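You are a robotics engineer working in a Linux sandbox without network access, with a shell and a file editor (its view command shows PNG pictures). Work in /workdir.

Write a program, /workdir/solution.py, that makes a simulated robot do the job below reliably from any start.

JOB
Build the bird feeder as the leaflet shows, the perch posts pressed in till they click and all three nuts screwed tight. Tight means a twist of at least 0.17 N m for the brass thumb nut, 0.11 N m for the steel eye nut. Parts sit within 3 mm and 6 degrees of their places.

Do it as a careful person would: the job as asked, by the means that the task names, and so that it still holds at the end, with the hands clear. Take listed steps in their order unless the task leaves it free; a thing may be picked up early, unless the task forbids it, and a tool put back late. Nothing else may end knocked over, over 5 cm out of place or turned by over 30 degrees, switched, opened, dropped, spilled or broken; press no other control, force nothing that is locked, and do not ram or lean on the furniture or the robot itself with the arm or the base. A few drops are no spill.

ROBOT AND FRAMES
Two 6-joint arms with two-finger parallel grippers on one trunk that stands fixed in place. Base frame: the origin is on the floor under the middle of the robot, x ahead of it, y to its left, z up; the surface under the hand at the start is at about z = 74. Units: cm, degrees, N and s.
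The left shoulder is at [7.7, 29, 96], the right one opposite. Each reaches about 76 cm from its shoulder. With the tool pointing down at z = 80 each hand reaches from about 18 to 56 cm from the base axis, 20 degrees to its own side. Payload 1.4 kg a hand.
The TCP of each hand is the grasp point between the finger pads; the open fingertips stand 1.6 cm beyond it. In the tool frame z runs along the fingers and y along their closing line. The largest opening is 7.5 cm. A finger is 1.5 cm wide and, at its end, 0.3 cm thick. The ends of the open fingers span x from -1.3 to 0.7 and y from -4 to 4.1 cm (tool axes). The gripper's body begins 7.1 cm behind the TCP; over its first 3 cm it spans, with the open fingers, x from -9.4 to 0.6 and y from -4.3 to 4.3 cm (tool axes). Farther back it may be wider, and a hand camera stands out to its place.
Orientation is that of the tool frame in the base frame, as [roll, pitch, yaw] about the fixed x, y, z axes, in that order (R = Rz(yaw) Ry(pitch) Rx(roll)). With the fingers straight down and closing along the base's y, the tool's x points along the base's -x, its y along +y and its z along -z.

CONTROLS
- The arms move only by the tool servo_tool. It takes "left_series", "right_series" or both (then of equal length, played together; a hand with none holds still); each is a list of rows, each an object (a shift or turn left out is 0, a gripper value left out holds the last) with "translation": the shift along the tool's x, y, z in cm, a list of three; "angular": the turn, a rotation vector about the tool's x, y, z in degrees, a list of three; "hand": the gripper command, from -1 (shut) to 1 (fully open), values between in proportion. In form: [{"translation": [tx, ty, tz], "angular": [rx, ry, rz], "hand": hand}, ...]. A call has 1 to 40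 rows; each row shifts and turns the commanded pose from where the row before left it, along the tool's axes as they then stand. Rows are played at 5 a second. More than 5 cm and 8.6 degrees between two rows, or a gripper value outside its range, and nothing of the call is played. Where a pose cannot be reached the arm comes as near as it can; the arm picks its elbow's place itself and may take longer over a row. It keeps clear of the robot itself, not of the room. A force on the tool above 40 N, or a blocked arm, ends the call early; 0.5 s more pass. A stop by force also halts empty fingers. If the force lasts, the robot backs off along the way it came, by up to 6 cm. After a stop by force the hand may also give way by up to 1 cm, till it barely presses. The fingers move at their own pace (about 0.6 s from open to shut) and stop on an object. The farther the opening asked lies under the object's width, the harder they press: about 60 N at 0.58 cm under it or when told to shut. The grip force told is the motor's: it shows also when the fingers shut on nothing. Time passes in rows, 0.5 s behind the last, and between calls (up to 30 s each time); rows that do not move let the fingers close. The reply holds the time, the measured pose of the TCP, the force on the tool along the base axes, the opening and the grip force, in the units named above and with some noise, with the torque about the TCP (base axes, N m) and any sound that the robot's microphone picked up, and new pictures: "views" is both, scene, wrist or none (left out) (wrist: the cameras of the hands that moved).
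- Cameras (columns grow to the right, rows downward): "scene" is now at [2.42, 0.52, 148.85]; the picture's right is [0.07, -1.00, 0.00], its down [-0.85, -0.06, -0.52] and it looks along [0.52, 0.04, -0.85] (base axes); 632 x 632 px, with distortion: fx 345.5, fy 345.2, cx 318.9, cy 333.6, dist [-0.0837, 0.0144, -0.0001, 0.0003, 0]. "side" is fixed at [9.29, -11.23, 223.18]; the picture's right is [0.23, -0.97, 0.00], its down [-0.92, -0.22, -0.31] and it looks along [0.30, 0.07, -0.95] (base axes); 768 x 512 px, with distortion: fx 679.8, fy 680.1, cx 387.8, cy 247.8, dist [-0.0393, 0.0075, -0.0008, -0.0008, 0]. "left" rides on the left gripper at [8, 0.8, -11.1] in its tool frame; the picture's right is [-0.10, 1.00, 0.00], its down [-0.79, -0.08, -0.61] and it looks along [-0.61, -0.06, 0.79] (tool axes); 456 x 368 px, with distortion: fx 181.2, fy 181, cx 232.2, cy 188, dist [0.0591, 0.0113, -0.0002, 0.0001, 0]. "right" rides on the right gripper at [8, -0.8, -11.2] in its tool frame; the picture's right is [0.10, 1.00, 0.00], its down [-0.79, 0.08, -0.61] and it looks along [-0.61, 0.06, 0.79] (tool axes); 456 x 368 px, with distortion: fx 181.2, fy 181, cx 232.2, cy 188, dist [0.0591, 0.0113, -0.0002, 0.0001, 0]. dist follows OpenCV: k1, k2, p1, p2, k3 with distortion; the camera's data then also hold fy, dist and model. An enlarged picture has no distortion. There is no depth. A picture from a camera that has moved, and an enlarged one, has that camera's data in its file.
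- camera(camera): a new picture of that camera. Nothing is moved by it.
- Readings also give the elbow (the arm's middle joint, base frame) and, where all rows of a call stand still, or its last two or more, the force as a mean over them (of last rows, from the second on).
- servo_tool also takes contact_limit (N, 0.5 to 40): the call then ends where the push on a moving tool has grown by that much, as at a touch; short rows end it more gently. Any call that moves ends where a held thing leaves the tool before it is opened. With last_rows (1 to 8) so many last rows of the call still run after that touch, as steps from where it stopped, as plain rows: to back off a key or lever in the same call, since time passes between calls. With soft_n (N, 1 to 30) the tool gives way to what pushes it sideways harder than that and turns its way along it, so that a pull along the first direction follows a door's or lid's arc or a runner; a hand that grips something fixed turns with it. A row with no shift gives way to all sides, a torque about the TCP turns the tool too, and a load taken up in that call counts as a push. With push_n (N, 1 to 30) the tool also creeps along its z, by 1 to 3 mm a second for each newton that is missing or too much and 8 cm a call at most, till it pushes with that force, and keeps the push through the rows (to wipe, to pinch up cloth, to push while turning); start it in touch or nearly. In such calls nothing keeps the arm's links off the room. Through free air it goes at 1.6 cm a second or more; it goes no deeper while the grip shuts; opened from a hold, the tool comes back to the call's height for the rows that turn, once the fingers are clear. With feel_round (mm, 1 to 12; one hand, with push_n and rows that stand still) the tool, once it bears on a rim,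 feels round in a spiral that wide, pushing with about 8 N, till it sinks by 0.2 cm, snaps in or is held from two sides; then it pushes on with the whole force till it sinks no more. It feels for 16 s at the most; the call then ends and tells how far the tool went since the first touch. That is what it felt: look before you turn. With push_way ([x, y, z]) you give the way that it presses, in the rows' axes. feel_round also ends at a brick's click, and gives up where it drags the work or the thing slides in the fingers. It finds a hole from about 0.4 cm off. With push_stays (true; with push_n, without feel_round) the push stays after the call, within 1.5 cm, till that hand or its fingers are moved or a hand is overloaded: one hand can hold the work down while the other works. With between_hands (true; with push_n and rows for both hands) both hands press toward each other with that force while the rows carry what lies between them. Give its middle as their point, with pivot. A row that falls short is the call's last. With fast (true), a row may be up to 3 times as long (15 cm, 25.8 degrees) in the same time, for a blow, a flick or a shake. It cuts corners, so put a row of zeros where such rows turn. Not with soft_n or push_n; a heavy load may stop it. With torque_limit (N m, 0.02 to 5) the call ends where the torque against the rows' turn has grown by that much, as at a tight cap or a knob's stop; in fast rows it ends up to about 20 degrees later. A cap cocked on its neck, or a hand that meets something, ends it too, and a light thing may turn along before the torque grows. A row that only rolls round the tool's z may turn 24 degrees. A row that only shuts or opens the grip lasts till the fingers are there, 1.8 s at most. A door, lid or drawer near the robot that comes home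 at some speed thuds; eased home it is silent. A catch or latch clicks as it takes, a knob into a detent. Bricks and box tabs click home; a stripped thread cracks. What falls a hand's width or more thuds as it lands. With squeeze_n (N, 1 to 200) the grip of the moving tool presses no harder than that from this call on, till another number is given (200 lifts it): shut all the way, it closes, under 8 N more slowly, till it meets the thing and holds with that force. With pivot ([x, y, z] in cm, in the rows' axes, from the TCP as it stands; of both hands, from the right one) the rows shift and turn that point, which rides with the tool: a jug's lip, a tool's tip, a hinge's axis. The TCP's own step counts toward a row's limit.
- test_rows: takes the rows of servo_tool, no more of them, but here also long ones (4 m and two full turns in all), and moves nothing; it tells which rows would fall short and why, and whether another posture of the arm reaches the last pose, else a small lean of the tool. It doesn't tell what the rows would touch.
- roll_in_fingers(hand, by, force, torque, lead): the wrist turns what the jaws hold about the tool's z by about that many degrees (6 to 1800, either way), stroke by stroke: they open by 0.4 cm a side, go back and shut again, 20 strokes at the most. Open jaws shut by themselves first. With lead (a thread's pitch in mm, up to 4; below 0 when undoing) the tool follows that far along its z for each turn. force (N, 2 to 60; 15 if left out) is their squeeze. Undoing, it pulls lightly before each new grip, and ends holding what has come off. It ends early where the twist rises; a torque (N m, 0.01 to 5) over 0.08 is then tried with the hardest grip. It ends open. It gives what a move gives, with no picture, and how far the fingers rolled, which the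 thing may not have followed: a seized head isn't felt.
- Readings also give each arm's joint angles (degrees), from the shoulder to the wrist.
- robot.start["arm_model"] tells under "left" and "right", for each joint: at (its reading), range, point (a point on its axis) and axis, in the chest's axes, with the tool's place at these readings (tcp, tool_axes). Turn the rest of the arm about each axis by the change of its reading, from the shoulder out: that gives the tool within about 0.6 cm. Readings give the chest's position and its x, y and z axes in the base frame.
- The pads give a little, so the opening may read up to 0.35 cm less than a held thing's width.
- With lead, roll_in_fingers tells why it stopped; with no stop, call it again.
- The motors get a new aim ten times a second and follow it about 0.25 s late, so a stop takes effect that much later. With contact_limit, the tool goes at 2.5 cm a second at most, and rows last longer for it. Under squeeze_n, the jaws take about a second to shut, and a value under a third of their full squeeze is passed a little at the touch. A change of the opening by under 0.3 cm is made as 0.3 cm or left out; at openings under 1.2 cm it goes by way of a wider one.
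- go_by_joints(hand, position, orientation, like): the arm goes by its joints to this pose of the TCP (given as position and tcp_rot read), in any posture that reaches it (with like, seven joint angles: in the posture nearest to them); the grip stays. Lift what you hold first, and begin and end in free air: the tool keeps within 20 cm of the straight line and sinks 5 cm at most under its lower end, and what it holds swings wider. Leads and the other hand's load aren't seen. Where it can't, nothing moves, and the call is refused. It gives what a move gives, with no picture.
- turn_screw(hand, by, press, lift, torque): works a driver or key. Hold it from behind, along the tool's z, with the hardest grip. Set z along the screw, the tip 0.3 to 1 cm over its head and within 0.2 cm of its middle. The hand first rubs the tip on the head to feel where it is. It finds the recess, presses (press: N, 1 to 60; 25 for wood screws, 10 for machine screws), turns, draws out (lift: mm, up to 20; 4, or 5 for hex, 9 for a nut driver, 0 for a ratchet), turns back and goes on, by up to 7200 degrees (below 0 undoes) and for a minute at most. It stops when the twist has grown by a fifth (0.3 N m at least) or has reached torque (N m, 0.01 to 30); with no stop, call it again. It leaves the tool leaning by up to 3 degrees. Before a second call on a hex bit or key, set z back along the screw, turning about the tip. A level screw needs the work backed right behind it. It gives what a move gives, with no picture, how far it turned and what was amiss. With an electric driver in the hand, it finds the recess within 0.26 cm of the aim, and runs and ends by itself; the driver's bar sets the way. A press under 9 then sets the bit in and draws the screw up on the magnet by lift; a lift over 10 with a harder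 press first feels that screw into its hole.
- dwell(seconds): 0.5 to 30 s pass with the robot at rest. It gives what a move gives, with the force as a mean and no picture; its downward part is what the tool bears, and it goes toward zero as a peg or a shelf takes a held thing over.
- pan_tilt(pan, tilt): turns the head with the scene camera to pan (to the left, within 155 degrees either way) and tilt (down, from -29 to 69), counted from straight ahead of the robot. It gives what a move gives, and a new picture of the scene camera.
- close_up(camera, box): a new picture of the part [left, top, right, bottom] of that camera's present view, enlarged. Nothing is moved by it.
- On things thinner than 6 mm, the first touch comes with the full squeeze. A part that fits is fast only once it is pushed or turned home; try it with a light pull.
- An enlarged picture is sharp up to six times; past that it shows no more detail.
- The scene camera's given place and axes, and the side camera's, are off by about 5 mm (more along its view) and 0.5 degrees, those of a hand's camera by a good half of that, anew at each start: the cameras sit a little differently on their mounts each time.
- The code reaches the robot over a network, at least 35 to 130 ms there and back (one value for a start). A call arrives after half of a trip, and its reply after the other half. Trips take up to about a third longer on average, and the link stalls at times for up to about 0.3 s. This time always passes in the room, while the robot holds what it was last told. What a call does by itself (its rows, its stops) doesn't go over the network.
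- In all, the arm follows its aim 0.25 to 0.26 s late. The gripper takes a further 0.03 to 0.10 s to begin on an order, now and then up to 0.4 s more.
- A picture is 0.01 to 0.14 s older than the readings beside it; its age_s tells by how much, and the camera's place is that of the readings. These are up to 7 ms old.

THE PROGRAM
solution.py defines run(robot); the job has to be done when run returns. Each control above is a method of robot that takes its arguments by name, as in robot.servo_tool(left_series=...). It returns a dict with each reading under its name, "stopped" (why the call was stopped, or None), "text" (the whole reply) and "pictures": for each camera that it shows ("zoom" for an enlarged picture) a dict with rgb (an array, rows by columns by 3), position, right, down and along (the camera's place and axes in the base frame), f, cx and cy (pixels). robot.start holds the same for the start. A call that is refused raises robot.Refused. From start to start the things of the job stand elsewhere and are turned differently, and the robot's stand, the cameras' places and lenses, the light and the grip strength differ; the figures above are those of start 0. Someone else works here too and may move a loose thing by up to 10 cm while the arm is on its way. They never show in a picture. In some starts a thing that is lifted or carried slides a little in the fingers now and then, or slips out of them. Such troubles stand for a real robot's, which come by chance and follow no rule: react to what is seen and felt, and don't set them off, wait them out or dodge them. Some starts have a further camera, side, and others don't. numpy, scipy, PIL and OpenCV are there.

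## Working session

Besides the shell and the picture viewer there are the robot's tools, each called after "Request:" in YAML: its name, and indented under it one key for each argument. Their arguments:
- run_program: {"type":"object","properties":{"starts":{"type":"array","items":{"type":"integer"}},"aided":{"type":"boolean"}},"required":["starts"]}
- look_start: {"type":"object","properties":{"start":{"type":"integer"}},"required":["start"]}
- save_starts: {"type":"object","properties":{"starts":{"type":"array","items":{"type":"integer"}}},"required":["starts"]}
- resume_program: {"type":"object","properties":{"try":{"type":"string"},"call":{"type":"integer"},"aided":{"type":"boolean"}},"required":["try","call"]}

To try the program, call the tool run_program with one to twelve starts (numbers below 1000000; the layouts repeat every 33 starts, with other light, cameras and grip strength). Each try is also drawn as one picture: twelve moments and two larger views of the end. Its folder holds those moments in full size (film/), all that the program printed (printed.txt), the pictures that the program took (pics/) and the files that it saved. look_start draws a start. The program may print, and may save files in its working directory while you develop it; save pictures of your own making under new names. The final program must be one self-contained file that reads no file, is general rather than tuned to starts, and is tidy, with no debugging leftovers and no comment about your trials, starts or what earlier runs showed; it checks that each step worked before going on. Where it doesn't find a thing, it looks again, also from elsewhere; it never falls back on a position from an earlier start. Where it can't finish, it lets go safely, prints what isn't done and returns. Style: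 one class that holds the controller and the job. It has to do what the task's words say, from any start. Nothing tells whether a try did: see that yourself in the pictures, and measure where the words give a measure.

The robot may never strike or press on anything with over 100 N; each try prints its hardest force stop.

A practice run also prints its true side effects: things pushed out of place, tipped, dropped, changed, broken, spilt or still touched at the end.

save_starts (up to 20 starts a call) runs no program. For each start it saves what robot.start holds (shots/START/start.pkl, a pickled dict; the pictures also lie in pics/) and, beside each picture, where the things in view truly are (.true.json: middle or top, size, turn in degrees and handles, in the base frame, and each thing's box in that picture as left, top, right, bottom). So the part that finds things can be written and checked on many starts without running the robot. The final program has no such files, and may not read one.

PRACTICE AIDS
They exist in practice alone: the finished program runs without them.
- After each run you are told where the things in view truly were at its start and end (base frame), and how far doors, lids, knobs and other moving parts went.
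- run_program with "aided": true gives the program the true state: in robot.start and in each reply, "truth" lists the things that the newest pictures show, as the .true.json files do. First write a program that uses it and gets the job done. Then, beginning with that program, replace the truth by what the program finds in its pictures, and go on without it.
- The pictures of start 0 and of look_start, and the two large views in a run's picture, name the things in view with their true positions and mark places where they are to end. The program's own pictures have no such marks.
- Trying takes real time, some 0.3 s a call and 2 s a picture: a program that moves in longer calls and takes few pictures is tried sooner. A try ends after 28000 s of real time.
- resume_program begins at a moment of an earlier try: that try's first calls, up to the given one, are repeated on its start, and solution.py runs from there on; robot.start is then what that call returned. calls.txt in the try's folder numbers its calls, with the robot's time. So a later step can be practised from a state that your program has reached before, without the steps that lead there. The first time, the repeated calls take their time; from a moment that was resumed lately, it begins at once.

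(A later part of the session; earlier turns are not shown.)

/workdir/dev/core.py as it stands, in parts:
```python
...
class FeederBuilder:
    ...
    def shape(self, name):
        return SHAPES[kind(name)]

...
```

```bash
cd /workdir && cat src/15_gripper.py src/20_fit.py
```

```text
# The finger's section, from its tip up: z, the x of its slanted edge, and its thickness.
FINGER = np.array([(1.6, -0.8, 0.29), (0.0, -2.0, 0.58), (-1.05, -2.9, 0.76), (-4.3, -5.8, 2.17), (-6.3, -7.0, 2.7)])
FINGER_FRONT = 0.6
FINGER_SOLIDS = {s: np.array([hull(np.array([(x, s * y, z) for z, back, thick in FINGER[k:k + 3]
                                             for x in (FINGER_FRONT, back) for y in (0, thick)])) for k in (0, 2)])
                 for s in (1, -1)}


def fingers_shape(width=7.5):
    """The outline of the fingers as the hand's camera sees it."""
    edges = []
    for s in (1, -1):
        pad = np.array([(0.5, 0, 1.6), (-0.75, 0, 1.55), (-3.28, 0, -2)]) + [0, s * width / 2, 0]
        back = np.array([(0.6, 0.29, 1.5), (0.57, 0.76, -1.05), (0.53, 2.17, -4.3)]) * [1, s, 1] + [0, s * width / 2, 0]
        for k in (0, 1):
            edges += line(pad[k], pad[k + 1], (0, -s, 0), (-k, 0.3 * s, 1), 0.15)
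            edges += line(back[k], back[k + 1], (1, 0, 0), (-1, 0.3 * s, 0), 0.2)
        edges += line((0.6, s * (width / 2 + 0.06), 1.6), (0.6, s * (width / 2 + 0.22), 1.6), (1, 0, 0), UP, 0.04)
    return make_shape(edges, [box((-9.4, 0.6), (-4.3, 4.3), (-8.7, -7.1))])


def gripper_solids(width):
    """Fingers and their carriage in the tool frame, for what they hide."""
    reach = max(4.4, width / 2 + 2.7)
    return np.concatenate([moved_solids(shift(0, s * width / 2, 0), FINGER_SOLIDS[s]) for s in (1, -1)]
                          + [[hull(box((-9.4, 0.7), (-reach, reach), (-8.8, -6.1)))]])


def gripper_balls(hand, width):
    """The gripper as balls (x, y, z, radius) in the tool frame; the fingers' come first."""
    balls = []
    for z in (1.45, 0.9, 0.3, -0.4, -1.2, -2.1, -3.1, -4.2, -5.3):
        back, thick = (np.interp(-z, -FINGER[:, 0], FINGER[:, k]) for k in (1, 2))
        r = thick / 2
        for x in np.linspace(FINGER_FRONT - r, back + r, 3 + (z < 0) + (z < -1)):
            balls += [(x, s * (width / 2 + r), z, r) for s in (1, -1)]
    reach = max(4.3, width / 2 + 2.7)
    balls += [(x, y, -7.4, 1.2) for x in np.linspace(-8.3, -0.5, 6) for y in np.linspace(1.1 - reach, reach - 1.1, 6)]
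    balls += [(-4.4, 0, z, 3.0) for z in (-10.5, -12.5, -14.5)] + [(-7.5, y, -10.0, 1.3) for y in (-0.7, 0.7)]
    balls += [(x, SIDE[hand] * 0.065 * (x + 4.4), -12.3, 0.55) for x in np.arange(-1, 8, 0.9)]
    return np.array(balls + [(8.65, SIDE[hand] * 0.85, -11.9, 1.55)])


ARM_BALLS = {2: np.array([(0, 0, 0, 5.0)] + [(-6, 0, z, 4.2) for z in (5, 10, 15, 20)]),
             3: np.array([(0, 0, 0, 4.6), (-3.5, 0, 3, 3.8), (-5.5, 0, 7.4, 3.8), (-2, 0, 7.4, 3.8), (0.5, 0, 7.4, 3.4)]),
             1: np.array([(0, 0, z, 4.6) for z in (15, 20)])}

ARM_SOLIDS = {1: np.array([hull(box((-5, 5), (-5.5, 5.5), (-5, 32)))]),
              2: np.array([hull(box((-10.5, 4), (-5, 5), (-5, 29)))]),
              3: np.array([hull(box((-9.5, 4.5), (-4.5, 4.5), (-4.5, 11.5)))]),
              6: np.array([hull(box((-8.8, -1), (-3.4, 3.4), (-15, -8))), hull(box((-1, 10.3), (-2.2, 2.2), (-13.6, -10.3)))])}
PLATE = box((-20, 16.2), (-45, 45), (79.5, 86.2))    # the arms' mounting plate
PLATE_SOLID = np.array([hull(PLATE)])

TRUNK = box((-20, 6), (-9, 9), (86, 160))
ARM_BOXES = [(1, box((-5, 5), (-5.5, 5.5), (-5, 32))), (2, box((-10.5, 4), (-5, 5), (-5, 29))),
             (3, box((-9.5, 4.5), (-4.5, 4.5), (-4.5, 11.5))), (6, box((-9.5, 10.3), (-6.5, 6.5), (-15, 1.6)))]
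SWEEP = np.array([0.8, 0.8, 0.6, 0.4, 0.3, 0.2])   # cm that a degree of each joint moves the hand, at most


def gaps(P, radii, obstacles):
    """For each row of ball centres, the least gap (up to 3 cm) to the table and to some obstacles."""
    least = np.minimum((P[..., 2] - radii).min(1) - TABLE, 3)
    low, high = (P - radii[:, None]).min(1) - 3, (P + radii[:, None]).max(1) + 3
    for a, b, planes, name in obstacles:
        rows = np.flatnonzero((low < b).all(1) & (high > a).all(1))
        if len(rows):
            near = np.maximum(a - P[rows], P[rows] - b).max(2) - radii
            i, j = np.nonzero(near < least[rows, None])
            depth = (P[rows[i], j] @ planes[:, :3].T + planes[:, 3]).max(1) - radii[j]
            np.minimum.at(least, rows[i], np.maximum(depth, near[i, j]))
    return least


def branch(node):
    while node:
        yield node[0]
        node = node[1]


def shortened(path, is_free, rng):
    """Cuts corners off a path wherever the cut is free."""
    for _ in range(14):
        if len(path) > 2:
            i, j = sorted(rng.choice(len(path) - 1, 2, replace=False))
            a, b = (path[k] + (path[k + 1] - path[k]) * rng.random() for k in (i, j))
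            if is_free(a, b):
                path = path[:i + 1] + [a, b] + path[j + 1:]
    for i in range(len(path) - 2, 0, -1):
        if is_free(path[i - 1], path[i + 1]):
            del path[i]
    return path

# ---------------------------------------------------------------- fitting shapes to pictures
# Poses here are those of a thing in the camera's frame; pictures are free of distortion.

def camera_pose(picture):
    u, _, v = np.linalg.svd(np.c_[picture['right'], picture['down'], picture['along']])
    return frame(u @ v, picture['position'])


def pixels(picture, P):
    ray = P[..., :2] / np.maximum(P[..., 2:], 0.5)
    if 'dist' in picture:
        r2 = np.minimum((ray ** 2).sum(-1, keepdims=True), 4)
        ray = ray * (1 + picture['dist'][0] * r2 + picture['dist'][1] * r2 ** 2)
    return ray * picture['f'] + [picture['cx'], picture['cy']]


def hidden(P, solids):
    """Which points have a solid between them and the origin."""
    if not len(solids) or not len(P):
        return np.zeros(len(P), bool)
    S = solids.astype(np.float32)
    rate = (P.astype(np.float32) @ S[..., :3].reshape(-1, 3).T).reshape(len(P), *S.shape[:2])
    rate[np.abs(rate) < 1e-6] = 1e-6
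    t = -S[..., 3] / rate
    enter, leave = np.where(rate < 0, t, -np.inf).max(2), np.where(rate > 0, t, np.inf).min(2)
    return ((enter < leave) & (enter < 1) & (leave > 0)).any(1)


def visible_edges(picture, shape, T, others):
    """Edge points in sight, their normals in the picture, which are on the outline, and their rows."""
    E = shape['edges']
    sight = unit(E[:, :3] - inv(T)[:3, 3])
    across = unit(np.cross(E[:, 3:6], sight))
    P = E[:, :3] + across * E[:, 12:]
    facing = -np.einsum('nfk,nk->nf', E[:, 6:12].reshape(-1, 2, 3), sight)
    round_body = E[:, 12] != 0
    C = apply(T, P)
    uv = pixels(picture, C)
    size = np.array(picture['rgb'].shape[1::-1])
    i = np.flatnonzero((round_body | (facing.max(1) > 0.08)) & (C[:, 2] > 2) & (uv > 3).all(1) & (uv < size - 4).all(1)
                       & (np.abs((E[:, 3:6] * sight).sum(1)) < 0.97))
    i = i[~hidden(C[i], np.concatenate([moved_solids(T, shape['solids'], -shape['shrink']), others]))]
    outward = across[i] * np.sign(E[i, 12:] + ((E[i, 6:9] + E[i, 9:12]) * across[i]).sum(1, keepdims=True))
    along = unit(pixels(picture, apply(T, P[i] + 0.01 * E[i, 3:6])) - uv[i])
    normals = along[:, ::-1] * [-1, 1]
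    normals *= np.where((normals * (pixels(picture, apply(T, P[i] + 0.01 * outward)) - uv[i])).sum(1) < 0, -1, 1)[:, None]
    return P[i], normals, (round_body | (facing.min(1) < 0))[i], i


def pixel_rates(picture, T, P):
    """How the points' pixels move with the six-vector of the pose."""
    C = apply(T, P)
    A = np.zeros((len(P), 2, 3))
    A[:, 0, 0] = A[:, 1, 1] = picture['f'] / C[:, 2]
    A[:, :, 2] = -picture['f'] * C[:, :2] / C[:, 2:] ** 2
    A = A @ T[:3, :3]
    return np.concatenate([A, np.cross(P[:, None], A)], 2)


def tones(picture):
    """Log brightness, red against blue, and green against both."""
    if 'tones' not in picture:
        g = np.log(cv2.GaussianBlur(picture['rgb'].astype(np.float32), (0, 0), 0.7) + 25)
        picture['tones'] = np.dstack([g.mean(2), 1.5 * (g[..., 0] - g[..., 2]), 2 * g[..., 1] - g[..., 0] - g[..., 2]])
    return picture['tones']


def edge_maps(picture, level):
    """Edge strength (0 to 1) for eight directions, in a picture made `level` times smaller."""
    if level not in picture:
        small = cv2.resize(tones(picture), None, fx=1 / level, fy=1 / level, interpolation=cv2.INTER_AREA)
        gx, gy = cv2.Sobel(small, cv2.CV_32F, 1, 0) / 4, cv2.Sobel(small, cv2.CV_32F, 0, 1) / 4
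        a, b = (gx * gx - gy * gy).sum(2), 2 * (gx * gy).sum(2)
        power = [np.maximum(a * float(np.cos(t)) + b * float(np.sin(t)), 0) for t in np.arange(8) * np.pi / 4]
        picture[level] = np.array([cv2.GaussianBlur(e / (e + 0.02), (0, 0), 0.8) for e in power])
    return picture[level]


def rough_poses(picture, shape, T, cov, others, rng):
    """The few best poses within the covariance, by an annealed random search."""
    P, normals = visible_edges(picture, shape, T, others)[:2]
    if len(P) < 8:
        return [T]
    some = rng.permutation(len(P))[:160]
    P, normals = P[some], normals[some]
    J = pixel_rates(picture, T, P)
    H = np.einsum('nai,naj->ij', J, J) / len(P)
    doubt = np.sqrt(np.trace(H @ cov))
    if doubt < 2:
        return [T]
    uv = pixels(picture, apply(T, P))
    way = np.round(np.arctan2(normals[:, 1], normals[:, 0]) * 8 / np.pi).astype(int) % 8
    prior, best, scatter = np.linalg.inv(cov), np.zeros((1, 6)), 1.5 * cov
    for level in [n for n in (8, 4, 2) if n < max(doubt / 3, 2.1)]:
        maps = edge_maps(picture, level)
        for narrow in (1.0, 0.6):
            tried = np.repeat(best, 900 // len(best), 0)
            tried = np.vstack([best, tried + rng.multivariate_normal(np.zeros(6), scatter, len(tried), check_valid='ignore')])
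            at = ((uv.ravel() + tried @ J.reshape(-1, 6).T).reshape(len(tried), -1, 2) + 0.5) / level
            at = np.clip(at, 0, np.array(maps.shape[:0:-1]) - 1).astype(np.int32)
            score = maps[way, at[..., 1], at[..., 0]].mean(1) - 0.004 * ((tried @ prior) * tried).sum(1)
            best = tried[np.argsort(-score)[:30]]
            scatter = np.linalg.inv(prior + H / (level * narrow) ** 2)
    distinct = []
    for d in best:
        if all((d - e) @ H @ (d - e) > 16 for e in distinct):
            distinct.append(d)
    return [T @ step(d) for d in distinct[:3]] + [T]


def sample(image, uv):
    uv = uv.astype(np.float32)
    return cv2.remap(image, uv[..., 0], uv[..., 1], cv2.INTER_LINEAR, borderMode=cv2.BORDER_REPLICATE)


def edge_peaks(picture, uv, normals, reach):
    """Offsets and strengths (0 to 1) of the edges that cross each normal."""
    across = normals[:, None] * np.arange(-reach - 2, reach + 3)[:, None]
    along = normals[:, ::-1] * [-1, 1]
    strip = sum(sample(tones(picture), (uv + along * k)[:, None] + across) for k in (-1.5, 0, 1.5)) / 3
    g = np.linalg.norm(strip[:, 2:] - strip[:, :-2], axis=2)
    a, b, c = g[:, :-2], g[:, 1:-1], g[:, 2:]
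    peak = (b >= a) & (b > c)
    offsets = np.arange(-reach, reach + 1) + np.where(peak, 0.5 * (a - c) / np.minimum(a - 2 * b + c, -1e-6), 0)
    return offsets, np.where(peak, b * b / (b * b + 0.012), 0)


def refine_pose(picture, shape, T, expected, cov, others, widths=(4, 2, 1)):
    """Draws the edges onto the picture's.  Gives the pose, how well it fits, and what the picture
    alone says about it (information matrix and vector)."""
    prior = np.linalg.inv(cov)
    for width in widths:
        P, normals, outline, _ = visible_edges(picture, shape, T, others)
        if len(P) < 8:
            return dict(pose=T, score=0.0, count=len(P), seen=0.0)
        C = apply(T, P)
        J = np.einsum('na,nai->ni', normals, pixel_rates(picture, T, P))
        fuzz = max(1.0, 0.02 * picture['f'] / np.median(C[:, 2]))
        width = max(width, fuzz)
        offsets, strength = edge_peaks(picture, pixels(picture, C), normals, int(3 * width + 1))
        d, off = np.zeros(6), delta(expected, T)
        for _ in range(6):
            w = strength * np.exp(-0.5 * ((offsets - (J @ d)[:, None]) / width) ** 2)
            total = w.sum(1)
            aim = (w * offsets).sum(1) / (total + 1e-9)
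            weight = min(1, 40 / len(P)) / (0.6 * width) ** 2 * total / (total + 0.25)
            H, b = (J.T * weight) @ J, J.T @ (weight * aim)
            d = np.linalg.solve(H + prior, b - prior @ off)
        T = T @ step(d)
    off = delta(expected, T)
    return dict(pose=T, score=w.max(1).mean(), count=len(P), info=H, pull=b - H @ d, odd=off @ prior @ off,
                seen=len(P) / len(shape['edges']))


def fit_pose(picture, shape, T, cov, others, rng):
    fits = [refine_pose(picture, shape, start, T, cov, others) for start in rough_poses(picture, shape, T, cov, others, rng)]
    return max(fits, key=lambda f: f['score'] - 0.002 * f.get('odd', 0))
```

```bash
cd /workdir && cat src/30_class.py src/40_plan.py dev/aid.py dev/show.py tools/build.py tools/mont.py; cat solution.py | head -40
```

```text
SHAPES = dict(floor=floor_shape(), pan=pan_shape(), wedge=wedge_shape(), post=post_shape(), rail=rail_shape(),
              cup=cup_shape(), end=end_shape(), pane=pane_shape(), roof=roof_shape(), bar=bar_shape(),
              thumb=thumb_shape(), eye=eye_shape(), rack=rack_shape(), holder=holder_shape())
ROUND = ('post', 'cup', 'thumb')
PARK = np.array([-95.0, -25, 115, 80, 90, 0])


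def kind(name):
    return name.split()[0]


class FeederBuilder:
    """The controller of the two arms and the job."""

    def __init__(self, robot):
        self.robot = robot
        self.rng = np.random.default_rng(0)
        self.reply = robot.start
        self.lens = dict(robot.start['pictures'])
        self.reading = {h: self.tool_reading(h) for h in SIDE}
        self.command = dict(self.reading)
        self.angles = {h: joint_angles(h, self.reading[h]) for h in SIDE}
        self.width = {h: self.reply[h + '_width'] for h in SIDE}
        self.mount = {h: inv(self.reading[h]) @ camera_pose(self.lens[h]) for h in SIDE}
        self.value, self.parent, self.index, self.cov = {}, {}, {}, np.zeros((0, 0))
        self.things = []
        self.start_filter()

    def note(self, *words):
        """A hook for progress reports."""

    # ------------------------------------------------------------ the filter
    # Each entry is a pose relative to its parent (a thing, a hand or the room), except the joints'
    # errors.  A hand's true pose is base * arm(readings + errors) * local, where `local` takes up
    # what the arm's model leaves unexplained near the present posture.

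    def start_filter(self):
        self.enter('scene', camera_pose(self.lens['scene']), spread((0.5, 0.5, 0.9), 0.5))
        for h, s in SIDE.items():
            at_shoulder = adjoint(shift(6, 30 * s, 96))
            self.enter(h + ' base', np.eye(4), at_shoulder @ spread(1.5, 0.7) @ at_shoulder.T)
            self.enter(h + ' joints', np.array([0, 0, -1.0, 0, 0, 0, 0, 0, 0.3, 0.6, 0.9, 0]),
                       np.diag([0.7, 0.8, 1.2, 3.5, 2.5, 2.5, 0.01, 0.06, 0.2, 0.4, 0.8, 0.5]) ** 2)
            self.enter(h + ' local', np.eye(4), spread(0.1, 0.15))
            self.enter(h + ' eye', self.mount[h], spread(0.35, 0.3), h)
            now = self.angles[h]
            self.angles[h] = joint_angles(h, shift(35, 20 * s, 88) @ turn(1, 180))
            tool = self.pose(h)
            self.update(self.rates(h, None)[:3], delta(tool, links(h, self.angles[h])[-1])[:3], 0.7 ** 2 * np.eye(3))
            self.angles[h] = now

    def enter(self, name, value, cov, parent=None):
        """Sets an entry anew, with no tie to the others."""
        if name not in self.index:
            self.index[name] = slice(len(self.cov), len(self.cov) + len(cov))
            self.cov = np.pad(self.cov, (0, len(cov)))
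        i = self.index[name]
        self.cov[i, :] = self.cov[:, i] = 0
        self.cov[i, i] = cov
        self.value[name], self.parent[name] = value, parent

    def loosen(self, name, cov):
        self.cov[self.index[name], self.index[name]] += cov

    def joint_errors(self, hand, q):
        errors = self.value[hand + ' joints']
        return errors[:6] + errors[6:] * joint_loads(hand, links(hand, q))

    def pose(self, name):
        """The true pose of a thing, camera or hand in the room."""
        if name is None:
            return np.eye(4)
        if name in SIDE:
            return self.true_tool(name, self.angles[name])
        return self.pose(self.parent[name]) @ self.value[name]

    def true_tool(self, hand, q):
        return self.value[hand + ' base'] @ links(hand, q + self.joint_errors(hand, q))[-1] @ self.value[hand + ' local']

    def angles_for(self, hand, T):
        """The joint readings at which the tool truly is at T (one pose, or many with the present sag)."""
        q = joint_angles(hand, inv(self.value[hand + ' base']) @ T @ inv(self.value[hand + ' local']))
        rough = q - self.joint_errors(hand, self.angles[hand])
        return q - self.joint_errors(hand, rough) if q.ndim == 1 else rough

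    def twists(self, name):
        A = np.zeros((6, len(self.cov)))
        while name is not None and name not in SIDE:
            A[:, self.index[name]] = adjoint(self.pose(name))
            name = self.parent[name]
        if name is not None:
            q, base = self.angles[name], adjoint(self.value[name + ' base'])
            J = base @ joint_twists(name, links(name, q + self.joint_errors(name, q)))
            A[:, self.index[name + ' base']] = base
            A[:, self.index[name + ' joints']] = np.c_[J, J * joint_loads(name, links(name, q))]
            A[:, self.index[name + ' local']] = adjoint(self.pose(name))
        return A

    def rates(self, name, seen_from):
        """How a thing's pose relative to another changes with the filter's entries."""
        return adjoint(inv(self.pose(name))) @ (self.twists(name) - self.twists(seen_from))

    def doubt(self, name, seen_from):
        A = self.rates(name, seen_from)
        return A @ self.cov @ A.T

    def update(self, A, miss, noise, rounds=1, relinearise=None):
        before, change = dict(self.value), np.zeros(len(self.cov))
        for k in range(rounds):
            if k:
                A, miss = relinearise()
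            gain = np.linalg.solve(A @ self.cov @ A.T + noise, A @ self.cov).T
            change = gain @ (miss + A @ change)
            for name, i in self.index.items():
                self.value[name] = before[name] + change[i] if before[name].ndim == 1 else before[name] @ step(change[i])
        keep = np.eye(len(self.cov)) - gain @ A
        self.cov = keep @ self.cov @ keep.T + gain @ noise @ gain.T

    def measure(self, name, seen_from, T, noise):
        """Tells the filter that a thing's pose relative to another is T."""
        def linearise():
            return self.rates(name, seen_from), delta(inv(self.pose(seen_from)) @ self.pose(name), T)
        A, miss = linearise()
        self.update(A, miss, noise, 3 if np.linalg.norm(miss[3:]) > DEG else 1, linearise)

    def tool_reading(self, hand):
        R = Rotation.from_euler('xyz', self.reply[hand + '_tcp_rot'], degrees=True).as_matrix()
        return frame(R, self.reply[hand + '_position'])

    def arm_is_at(self, hand, reading):
        """Takes in a new reading; the farther the arm went, the less its local error still holds."""
        q = joint_angles(hand, reading)
        if np.isnan(q).any():
            q = np.delete(self.reply[hand + '_joint angles'], 2)
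        went = np.linalg.norm(q - self.angles[hand])
        self.reading[hand], self.angles[hand] = reading, q
        if went > 0.3:
            name, keep = hand + ' local', np.exp(-0.01 - went / 120 - (went / 60) ** 2)
            i = self.index[name]
            self.cov[i, :] *= keep
            self.cov[:, i] *= keep
            self.loosen(name, (1 - keep ** 2) * spread(0.1, 0.15))
            self.value[name] = step(keep * delta(np.eye(4), self.value[name]))

    # ------------------------------------------------------------ looking

    def eye(self, camera):
        return camera if camera == 'scene' else camera + ' eye'

    def shape(self, name):
        return SHAPES[kind(name)]

    def zoom(self, camera, points, margin=1.0):
        """An enlarged picture of some points of the room, or None if they are out of view."""
        lens = self.lens[camera]
        size = np.array(lens['rgb'].shape[1::-1])
        P = apply(inv(self.pose(self.eye(camera))), points)
        P = P[P[:, 2] > 2]
        if not len(P):
            return None
        uv = pixels(lens, P)
        pad = margin * lens['f'] / P[:, 2].min()
        low, high = np.clip(uv.min(0) - pad, 0, size), np.clip(uv.max(0) + pad, 0, size)
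        if (high - low).min() < 4:
            return None
        half = np.maximum((high - low) / 2, size / 12)
        middle = np.clip((low + high) / 2, half, size - half)
        corners = [int(round(v)) for v in np.r_[middle - half, middle + half]]
        picture = self.robot.close_up(camera=camera, box=corners)['pictures']['zoom']
        picture['camera'] = camera
        if camera in SIDE:
            self.arm_is_at(camera, camera_pose(picture) @ inv(self.mount[camera]))
        return picture

    def screens(self, picture, name):
        """The solids, in the camera's frame, that may hide a thing in a picture."""
        camera = picture['camera']
        view = inv(self.pose(self.eye(camera)))
        size = np.array(picture['rgb'].shape[1::-1])
        solids = [np.zeros((0, 14, 4))]
        for other in self.things:
            if other != name:
                T, shape = view @ self.pose(other), self.shape(other)
                uv = pixels(picture, apply(T, shape['corners']))
                if (uv.max(0) > 0).all() and (uv.min(0) < size).all():
                    touching = other == self.parent.get(name) or self.parent[other] == self.parent.get(name) is not None
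                    solids.append(moved_solids(T, shape['solids'], -0.03 if touching else 0.05))
        for h in SIDE:
            solids.append(moved_solids(view @ self.pose(h), gripper_solids(self.width[h]), 0.12 if h == camera else 0.5))
            if h != camera:
                solids.append(moved_solids(view, self.arm_solids(h)))
        return np.concatenate(solids + [moved_solids(view, PLATE_SOLID)])

    def arm_solids(self, hand):
        F = links(hand, self.angles[hand] + self.joint_errors(hand, self.angles[hand]))
        return np.concatenate([moved_solids(self.value[hand + ' base'] @ F[k], S) for k, S in ARM_SOLIDS.items()])

    def fit(self, picture, name, extra=None):
        """Fits a thing near where it is expected; `extra` widens the search."""
        eye = self.eye(picture['camera'])
        T = inv(self.pose(eye)) @ self.pose(name)
        cov = 2 * self.doubt(name, eye) + spread(0.03, 0.1) + (0 if extra is None else extra)
        found = fit_pose(picture, self.shape(name), T, cov, self.screens(picture, name), self.rng)
        found['moved'] = np.linalg.norm((apply(found['pose'], self.shape(name)['middle']) - apply(T, self.shape(name)['middle'])))
        return found

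    def accept(self, picture, name, found):
        info, pull = found['info'].copy(), found['pull'].copy()
        if kind(name) in ROUND:
            info[5, :] = info[:, 5] = pull[5] = 0
        noise = np.linalg.inv(info + np.linalg.inv(spread(20, 90)))
        self.measure(name, self.eye(picture['camera']), found['pose'] @ step(noise @ pull), noise + spread(0.01, 0.03))

    # ------------------------------------------------------------ moving

    def call(self, tool, **arguments):
        self.reply = getattr(self.robot, tool)(**arguments)
        for h in SIDE:
            if h + '_position' in self.reply:
                self.arm_is_at(h, self.tool_reading(h))
                self.width[h] = self.reply[h + '_width']
        return self.reply

    def play(self, ways, opening=None, **options):
        """Plays commanded poses, a list for each hand; gives why it stopped, or None."""
        count = max(len(way) for way in ways.values())
        for first in range(0, count, 40):
            series = {}
            for h, way in ways.items():
                rows = []
                for T in (list(way) + [way[-1]] * count)[first:min(first + 40, count)]:
                    d = delta(self.command[h], T)
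                    rows.append(dict(translation=d[:3].tolist(), angular=(d[3:] / DEG).tolist()))
                    self.command[h] = T
                if opening is not None:
                    rows[0]['hand'] = float(np.clip(opening / 3.75 - 1, -1, 1))
                series[h + '_series'] = rows
            reply = self.call('servo_tool', **series, **options)
            short = [h for h in ways if h + ' hand out of reach' in reply['text']]
            if reply['stopped'] or short:
                for h in ways:
                    self.command[h] = self.reading[h]
                return reply['stopped'] or 'out of reach'
        return None

    def joint_way(self, hand, waypoints, length=4.7, angle=8.2):
        """Commanded poses through some sets of joint readings, as few as the rows' limits allow."""
        last, q = self.command[hand], joint_angles(hand, self.command[hand])
        q = self.angles[hand] if np.isnan(q).any() else q
        dense = []
        for goal in waypoints:
            dense += list(np.linspace(q, goal, 2 + int(3 * np.abs(goal - q).max()))[1:])
            q = goal
        poses, way = links(hand, np.array(dense))[-1], []
        for T, following in zip(poses[:-1], poses[1:]):
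            turned = np.arccos(np.clip((np.sum(last[:3, :3] * following[:3, :3]) - 1) / 2, -1, 1)) / DEG
            if np.linalg.norm(following[:3, 3] - last[:3, 3]) > length or turned > angle:
                way.append(T)
                last = T
        return way + [poses[-1]]

    def commanded(self, hand, T):
        return links(hand, self.angles_for(hand, T))[-1]

    def glide(self, hand, T, length=3.0, angle=6.0, **options):
        """Takes the tool straight to the true pose T."""
        return self.play({hand: straight(self.command[hand], self.commanded(hand, T), length, angle)}, **options)


    # ------------------------------------------------------------ keeping clear

    def obstacles(self, hand, skip=()):
        """Convex solids in the room, each with the low and high corner of a box round it."""
        found = [(PLATE.min(0), PLATE.max(0), PLATE_SOLID[0], 'robot'), (TRUNK.min(0), TRUNK.max(0), hull(TRUNK), 'robot')]
        for name in self.things:
            if name not in skip:
                T, shape = self.pose(name), self.shape(name)
                corners = apply(T, shape['bounds'])
                found += zip(corners.min(1), corners.max(1), moved_solids(T, shape['solids']), [name] * len(corners))
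        other = 'left' if hand == 'right' else 'right'
        F = links(other, self.angles[other] + self.joint_errors(other, self.angles[other]))
        for k, corners in ARM_BOXES:
            T = self.value[other + ' base'] @ F[k]
            found.append((apply(T, corners).min(0), apply(T, corners).max(0), moved_solids(T, hull(corners), 1.0), 'robot'))
        return found

    def clearance(self, hand, T, width, obstacles, load=None):
        """The least gap, up to 3 cm, that the arm and its load (points in the tool frame) have at many tool poses."""
        F = links(hand, np.nan_to_num(joint_angles(hand, inv(self.value[hand + ' base']) @ T)))
        balls = gripper_balls(hand, width)
        balls = balls if load is None else np.vstack([balls, np.c_[load, np.zeros(len(load))]])
        bodies = [(T, balls)] + [(self.value[hand + ' base'] @ F[k], B) for k, B in ARM_BALLS.items()]
        P = np.concatenate([(B[:, :3] @ A[:, :3, :3].transpose(0, 2, 1) + A[:, None, :3, 3]) for A, B in bodies], 1)
        return gaps(P, np.concatenate([B[:, 3] for _, B in bodies]), obstacles)

    def tools_at(self, hand, Q):
        """True tool poses for many sets of readings, with the present sag."""
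        return self.value[hand + ' base'] @ links(hand, Q + self.joint_errors(hand, self.angles[hand]))[-1]

    def route(self, hand, start, goal, width, obstacles, load=None, margin=1.5):
        """Joint readings to pass on a free way between two postures, or None."""
        def gap(Q):
            return self.clearance(hand, self.tools_at(hand, Q), width, obstacles, load)

        ends = np.array([start, goal])
        tight, places = gap(ends), self.tools_at(hand, ends)[:, :3, 3]

        def free_part(a, b):
            """How far along the way from a to b it is free."""
            Q = np.linspace(a, b, 2 + int(np.abs((b - a) * SWEEP).sum() / 1.5))
            away = np.linalg.norm(self.tools_at(hand, Q)[:, None, :3, 3] - places, axis=2)
            needed = np.minimum(margin, (tight - 0.15 + 0.15 * away).min(1))
            blocked = np.flatnonzero((gap(Q) < needed) | (joint_room(Q) < min(2, joint_room(ends).min() - 0.1)))
            return 1.0 if not len(blocked) else max(0, blocked[0] - 2) / (len(Q) - 1)

        if free_part(start, goal) == 1:
            return [goal]
        trees = [[(start, None)], [(goal, None)]]
        for k in range(300):
            aim = start + (goal - start) * self.rng.random() + self.rng.normal(0, 8 + k / 4, 6) * [1, 1, 1, 1, 0.7, 1]
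            aim += [0, -12, -4, 8, 0, 0]
            tips = []
            for tree in trees[::1 if k % 2 else -1]:
                near = min(tree, key=lambda node: np.abs((node[0] - aim) * SWEEP).sum())
                part = free_part(near[0], aim)
                if part == 0:
                    break
                aim = near[0] + part * (aim - near[0])
                tree.append((aim, near))
                tips.append(tree[-1])
            if len(tips) == 2 and part == 1:
                first, second = (list(branch(tip)) for tip in tips[::1 if k % 2 else -1])
                return shortened(first[::-1] + second[1:], lambda a, b: free_part(a, b) == 1, self.rng)[1:]
        return None
from core import *
import pickle, time, json, sys
NAMES={'feeder floor':'floor','seed wedge':'wedge','steel seed pan':'pan','blue water cup':'cup','perch rail':'rail','hopper end':'end','clear hopper pane':'pane','green feeder roof':'roof','hanger bar':'bar'}
def brief(r,h): return '%.1f %s %s F%s M%s w%s f%s %s | %s'%(r['t'],r[h+'_position'],r[h+'_tcp_rot'],r[h+'_force'],r[h+'_ft_torque'],r[h+'_width'],r[h+'_finger_force'],r['stopped'],[l for l in r['text'].split('\n') if not l.startswith(('left_','right_','chest','head','t:')) and 'joints allow' not in l])
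def setup(b,start):
    b.play({h:b.joint_way(h,[PARK]) for h in SIDE})
    b.lens['scene']=b.call('pan_tilt',pan=0,tilt=58)['pictures']['scene']; b.enter('scene',camera_pose(b.lens['scene']),spread((0.5,0.5,0.9),0.5))
    for t in json.load(open('/workdir/tmp/truth20.json'))[str(start)]:
        if t['name'] in NAMES:
            n=NAMES[t['name']]; n=n+' 2' if n in b.things else n
            b.enter(n,shift(*t['centre'][:2],t['foot_top_z'][0])@turn(2,t['yaw']),spread((.05,.05,0.03),(0.05,0.05,.5))); b.things.append(n)
def look(b,cam,n,accept=True,margin=1.2):
    p=b.zoom(cam,apply(b.pose(n),b.shape(n)['corners']),margin)
    if p is None: return
    f=b.fit(p,n); print(cam,n,'score %.2f moved %.2f'%(f['score'],f['moved']),f['count'])
    if accept and f['score']>0.5: b.accept(p,n,f)
    return p
def go(b,h,q):
    way=b.route(h,b.angles[h],q,b.width[h],b.obstacles(h))
    if way is None: print('no route'); return False
    why=b.play({h:b.joint_way(h,way)})
    if why: print('STOP',why,brief(b.reply,h),np.round(way,1))
    return not why
def rows(A,way):
    out=[]
    for T in way:
        d=delta(A,T); A=T; out.append(dict(translation=d[:3].tolist(),angular=(d[3:]/DEG).tolist()))
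    return out

import cv2,numpy as np
from core import *
def sheet(ims,out,cols=5,size=(380,310),labels=None):
    ims=[cv2.resize(i,size,interpolation=cv2.INTER_AREA) for i in ims]
    if labels:
        for i,l in zip(ims,labels): cv2.putText(i,str(l),(4,16),0,0.5,(255,255,0),1,cv2.LINE_AA)
    while len(ims)%cols: ims.append(np.zeros_like(ims[0]))
    cv2.imwrite(out,np.vstack([np.hstack(ims[k:k+cols]) for k in range(0,len(ims),cols)])[...,::-1])
def overlay(pic,shape,T,others=np.zeros((0,14,4)),scale=2,col=(255,0,255),im=None):
    im=cv2.resize(pic['rgb'],None,fx=scale,fy=scale,interpolation=cv2.INTER_CUBIC) if im is None else im
    P=visible_edges(pic,shape,T,others)[0]
    for u in (pixels(pic,apply(T,P))+.5)*scale-.5: cv2.circle(im,tuple(np.round(u*16).astype(int).tolist()),18,col,-1,cv2.LINE_AA,4)
    return im
import glob,sys
src=''.join(open(f).read() for f in sorted(glob.glob('/workdir/src/*.py')))
open(sys.argv[1] if len(sys.argv)>1 else '/workdir/dev/core.py','w').write(src)
import sys
from PIL import Image
out=sys.argv[1]; cols=int(sys.argv[2]); fs=sys.argv[3:]
ims=[Image.open(f).convert('RGB') for f in fs]
w=max(i.width for i in ims); h=max(i.height for i in ims)
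rows=(len(ims)+cols-1)//cols
M=Image.new('RGB',(w*cols,h*rows))
for k,i in enumerate(ims): M.paste(i,((k%cols)*w,(k//cols)*h))
M.save(out)
print(M.size)
import sys; sys.path.insert(0,'/workdir/dev')
from aid import *
def run(robot):
    sys.stdout=open('out.txt','w',buffering=1)
    b=FeederBuilder(robot); setup(b,1); look(b,'scene','floor')
    h='right'; rng=b.rng
    go(b,h,np.array([10,10,95,60,90,0.]))
    data=[]
    for k in range(260):
        while True:
            q=rng.uniform([-70,-50,70,-80,25,-115],[95,70,172,87,155,115]); T=links(h,q)[-1]
            if 75<T[2,3]<105 and T[0,3]<36 and T[0,3]>5 and T[2,2]<-0.3: break
        if k>=220: q=rng.uniform([-40,20,16,70,60,-60],[40,60,50,89,120,60])
        way=b.joint_way(h,[q],3.0,6.0)[:40]
        r=robot.test_rows(right_series=rows(b.command[h],way)); data.append((way,r['text']))
        if k<3: print(r)
    pickle.dump(data,open('self.pkl','wb'))
    F=b.pose('floor'); c=apply(F,[0,0,1.7]); s=1 if apply(F,[11.8,0,0])[1]<c[1] else -1
    c=apply(F,[11.8*s,0,1.7])
    look(b,h,'floor')
    b.play({h:[b.command[h]]*3},opening=0)
    R=turn(2,90)@turn(1,160)
    T=shift(c[0],c[1],c[2]+8)@R; print(b.angles_for(h,T),b.clearance(h,np.array([T,shift(0,0,-5)@T]),0,b.obstacles(h)))
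    go(b,h,b.angles_for(h,T)); look(b,h,'floor')
    c=apply(b.pose('floor'),[11.8*s,0,1.7]); T=shift(c[0],c[1],c[2]+3)@R; b.glide(h,T); print(brief(b.reply,h)); look(b,h,'floor')
    print(b.glide(h,shift(0,0,-3.5)@T,0.5,contact_limit=5)); print(brief(b.reply,h)); print('tips z',apply(b.pose(h),[[0.7,0,1.6],[-.8,0,1.6]])-[0,0,74],'floor z',b.pose('floor')[2,3])
    b.play({h:[b.command[h]]*3}); print(brief(b.reply,h))
    b.play({h:[shift(0,0,.4)@b.command[h]]}); print(brief(b.reply,h),b.command[h][:3,3])
    for k in range(3):
        print(b.play({h:straight(b.command[h],shift(3,1.5,0)@b.command[h],0.7)},contact_limit=20)); print(brief(b.reply,h),b.command[h][:3,3])
    b.glide(h,shift(0,0,6)@b.pose(h))
```

View /workdir/start0/pics/000_scene.png

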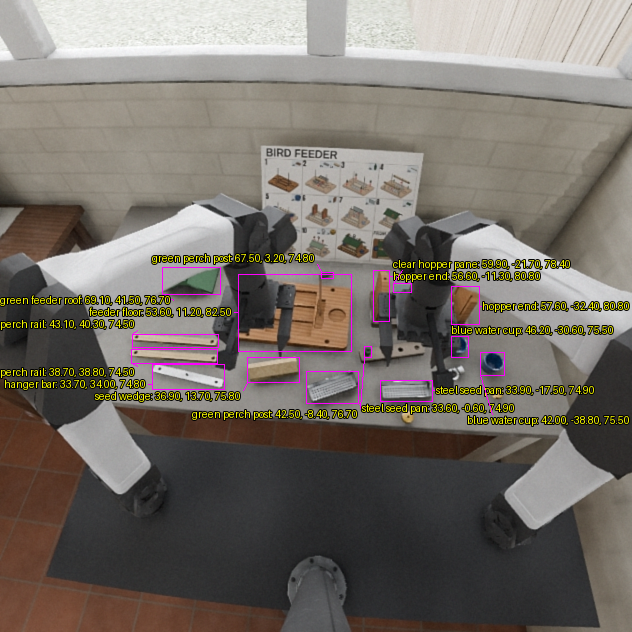

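```bash
cd /workdir && python3 - <<'E'
import pickle,sys,cv2,numpy as np
sys.path.insert(0,'dev')
L=pickle.load(open('runs/005_start3/log.pkl','rb'))
for e in L[:7]:
    p=e['pic']; print({k:(v if k!='rgb' else v.shape) for k,v in p.items() if k in('rgb','f','cx','cy','dist')}, [k for k in e if k!='pic'])
ims=[e['pic']['rgb'] for e in L[1:7]]
h=max(i.shape[0] for i in ims); w=max(i.shape[1] for i in ims)
ims=[cv2.resize(i,(w,h)) for i in ims]
cv2.imwrite('tmp/a.png',np.vstack([np.hstack(ims[:3]),np.hstack(ims[3:])])[...,::-1])
cv2.imwrite('tmp/b.png',L[0]['pic']['rgb'][...,::-1])
E
python3 -c "
import json; T=json.load(open('/workdir/tmp/truth20.json'))
for t in T['3']: print(t)
"; ls runs; cat runs/005_start3/calls.txt | head -20
```

```text
{'f': 357.8, 'cx': 318.9, 'cy': 333.6, 'dist': array([-0.0837,  0.0144, -0.0001,  0.0003,  0.    ]), 'rgb': (632, 632, 3)} ['tag', 'cam', 'r']
{'f': 855.5, 'cx': -177.9, 'cy': 104.0, 'rgb': (632, 632, 3)} ['tag', 'cam', 'r']
{'f': 1010.1, 'cx': -167.4, 'cy': 450.7, 'rgb': (632, 632, 3)} ['tag', 'cam', 'r']
{'f': 894.7, 'cx': 315.9, 'cy': 106.6, 'rgb': (632, 632, 3)} ['tag', 'cam', 'r']
{'f': 1114.2, 'cx': 315.7, 'cy': 459.0, 'rgb': (632, 632, 3)} ['tag', 'cam', 'r']
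{'f': 830.3, 'cx': 804.0, 'cy': 109.5, 'rgb': (632, 632, 3)} ['tag', 'cam', 'r']
{'f': 1008.3, 'cx': 798.4, 'cy': 450.6, 'rgb': (632, 632, 3)} ['tag', 'cam', 'r']
{'name': 'feeder floor', 'centre': [38.0, -2.0, 82.5], 'size': [30.0, 19.0, 16.9], 'yaw': -90.0, 'tilt': 0, 'foot_top_z': [74.0, 90.9], 'box': [73, 61, 272, 210]}
{'name': 'seed wedge', 'centre': [22.9, 6.6, 75.8], 'size': [11.4, 3.9, 3.6], 'yaw': -92.0, 'tilt': 0, 'foot_top_z': [74.0, 77.6], 'box': [165, -3, 267, 47]}
{'name': 'steel seed pan', 'centre': [20.8, -8.9, 74.9], 'size': [11.4, 4.0, 1.8], 'yaw': -94.0, 'tilt': 0, 'foot_top_z': [74.0, 75.8], 'box': [15, -19, 145, 46]}
{'name': 'blue water cup', 'centre': [33.8, -44.0, 75.5], 'size': [4.8, 4.8, 3.0], 'yaw': 1.0, 'tilt': 0, 'foot_top_z': [74.0, 77.0]}
{'name': 'perch rail', 'centre': [31.6, 34.5, 74.5], 'size': [22.6, 1.8, 1.0], 'yaw': -90.0, 'tilt': 0, 'foot_top_z': [74.0, 75.0], 'box': [338, 35, 484, 85]}
{'name': 'hopper end', 'centre': [47.7, -23.2, 80.8], 'size': [1.8, 9.0, 12.5], 'yaw': -90.0, 'tilt': 0, 'foot_top_z': [74.6, 87.1], 'box': [58, 177, 124, 242]}
{'name': 'clear hopper pane', 'centre': [44.9, -33.8, 78.4], 'size': [13.8, 0.3, 7.6], 'yaw': -90.0, 'tilt': 0, 'foot_top_z': [74.6, 82.2], 'box': [-9, 185, 85, 215]}
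{'name': 'steel seed pan', 'centre': [20.4, -22.9, 74.9], 'size': [11.4, 4.0, 1.8], 'yaw': -81.0, 'tilt': 0, 'foot_top_z': [74.0, 75.8], 'box': [-30, -26, 34, 53]}
{'name': 'blue water cup', 'centre': [21.2, -36.3, 75.5], 'size': [4.8, 4.8, 3.0], 'yaw': 123.0, 'tilt': 0, 'foot_top_z': [74.0, 77.0]}
{'name': 'perch rail', 'centre': [19.9, 28.1, 74.5], 'size': [22.6, 1.8, 1.0], 'yaw': 89.0, 'tilt': 0, 'foot_top_z': [74.0, 75.0]}
{'name': 'hopper end', 'centre': [47.7, -44.4, 80.8], 'size': [1.8, 9.0, 12.5], 'yaw': 90.0, 'tilt': 0, 'foot_top_z': [74.6, 87.1], 'box': [-11, 187, 37, 253]}
{'name': 'clear hopper pane', 'centre': [50.5, -33.8, 78.4], 'size': [13.8, 0.3, 7.6], 'yaw': -90.0, 'tilt': 0, 'foot_top_z': [74.6, 82.2], 'box': [17, 207, 63, 233]}
{'name': 'green feeder roof', 'centre': [44.7, 28.3, 76.7], 'size': [21.0, 14.4, 5.5], 'yaw': -110.0, 'tilt': 0, 'foot_top_z': [74.0, 79.5], 'box': [288, 93, 446, 189]}
{'name': 'hanger bar', 'centre': [24.3, 32.7, 74.8], 'size': [18.0, 2.0, 1.6], 'yaw': -94.0, 'tilt': 0, 'foot_top_z': [74.0, 75.6], 'box': [362, -26, 494, 4]}
{'name': 'green perch post', 'centre': [54.8, -12.0, 74.8], 'size': [1.6, 1.6, 4.0], 'yaw': -178.0, 'tilt': 90, 'foot_top_z': [74.0, 75.6]}
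{'name': 'green perch post', 'centre': [68.3, -26.3, 74.8], 'size': [1.6, 1.6, 4.0], 'yaw': -52.0, 'tilt': 90, 'foot_top_z': [74.0, 75.6]}
002_start0
003_start0
004_start0
005_start0
005_start1
005_start2
005_start3
005_start4
005_start5
005_start6
005_start7
005_start8
005_start9
006_start0
007_start1
007_start10
007_start3
007_start4
008_start1
009_start1
1 3.6 s servo_tool
2 4.7 s pan_tilt
3 4.8 s close_up
4 4.9 s close_up
5 5.0 s close_up
6 5.0 s close_up
7 5.1 s close_up
8 5.2 s close_up
```

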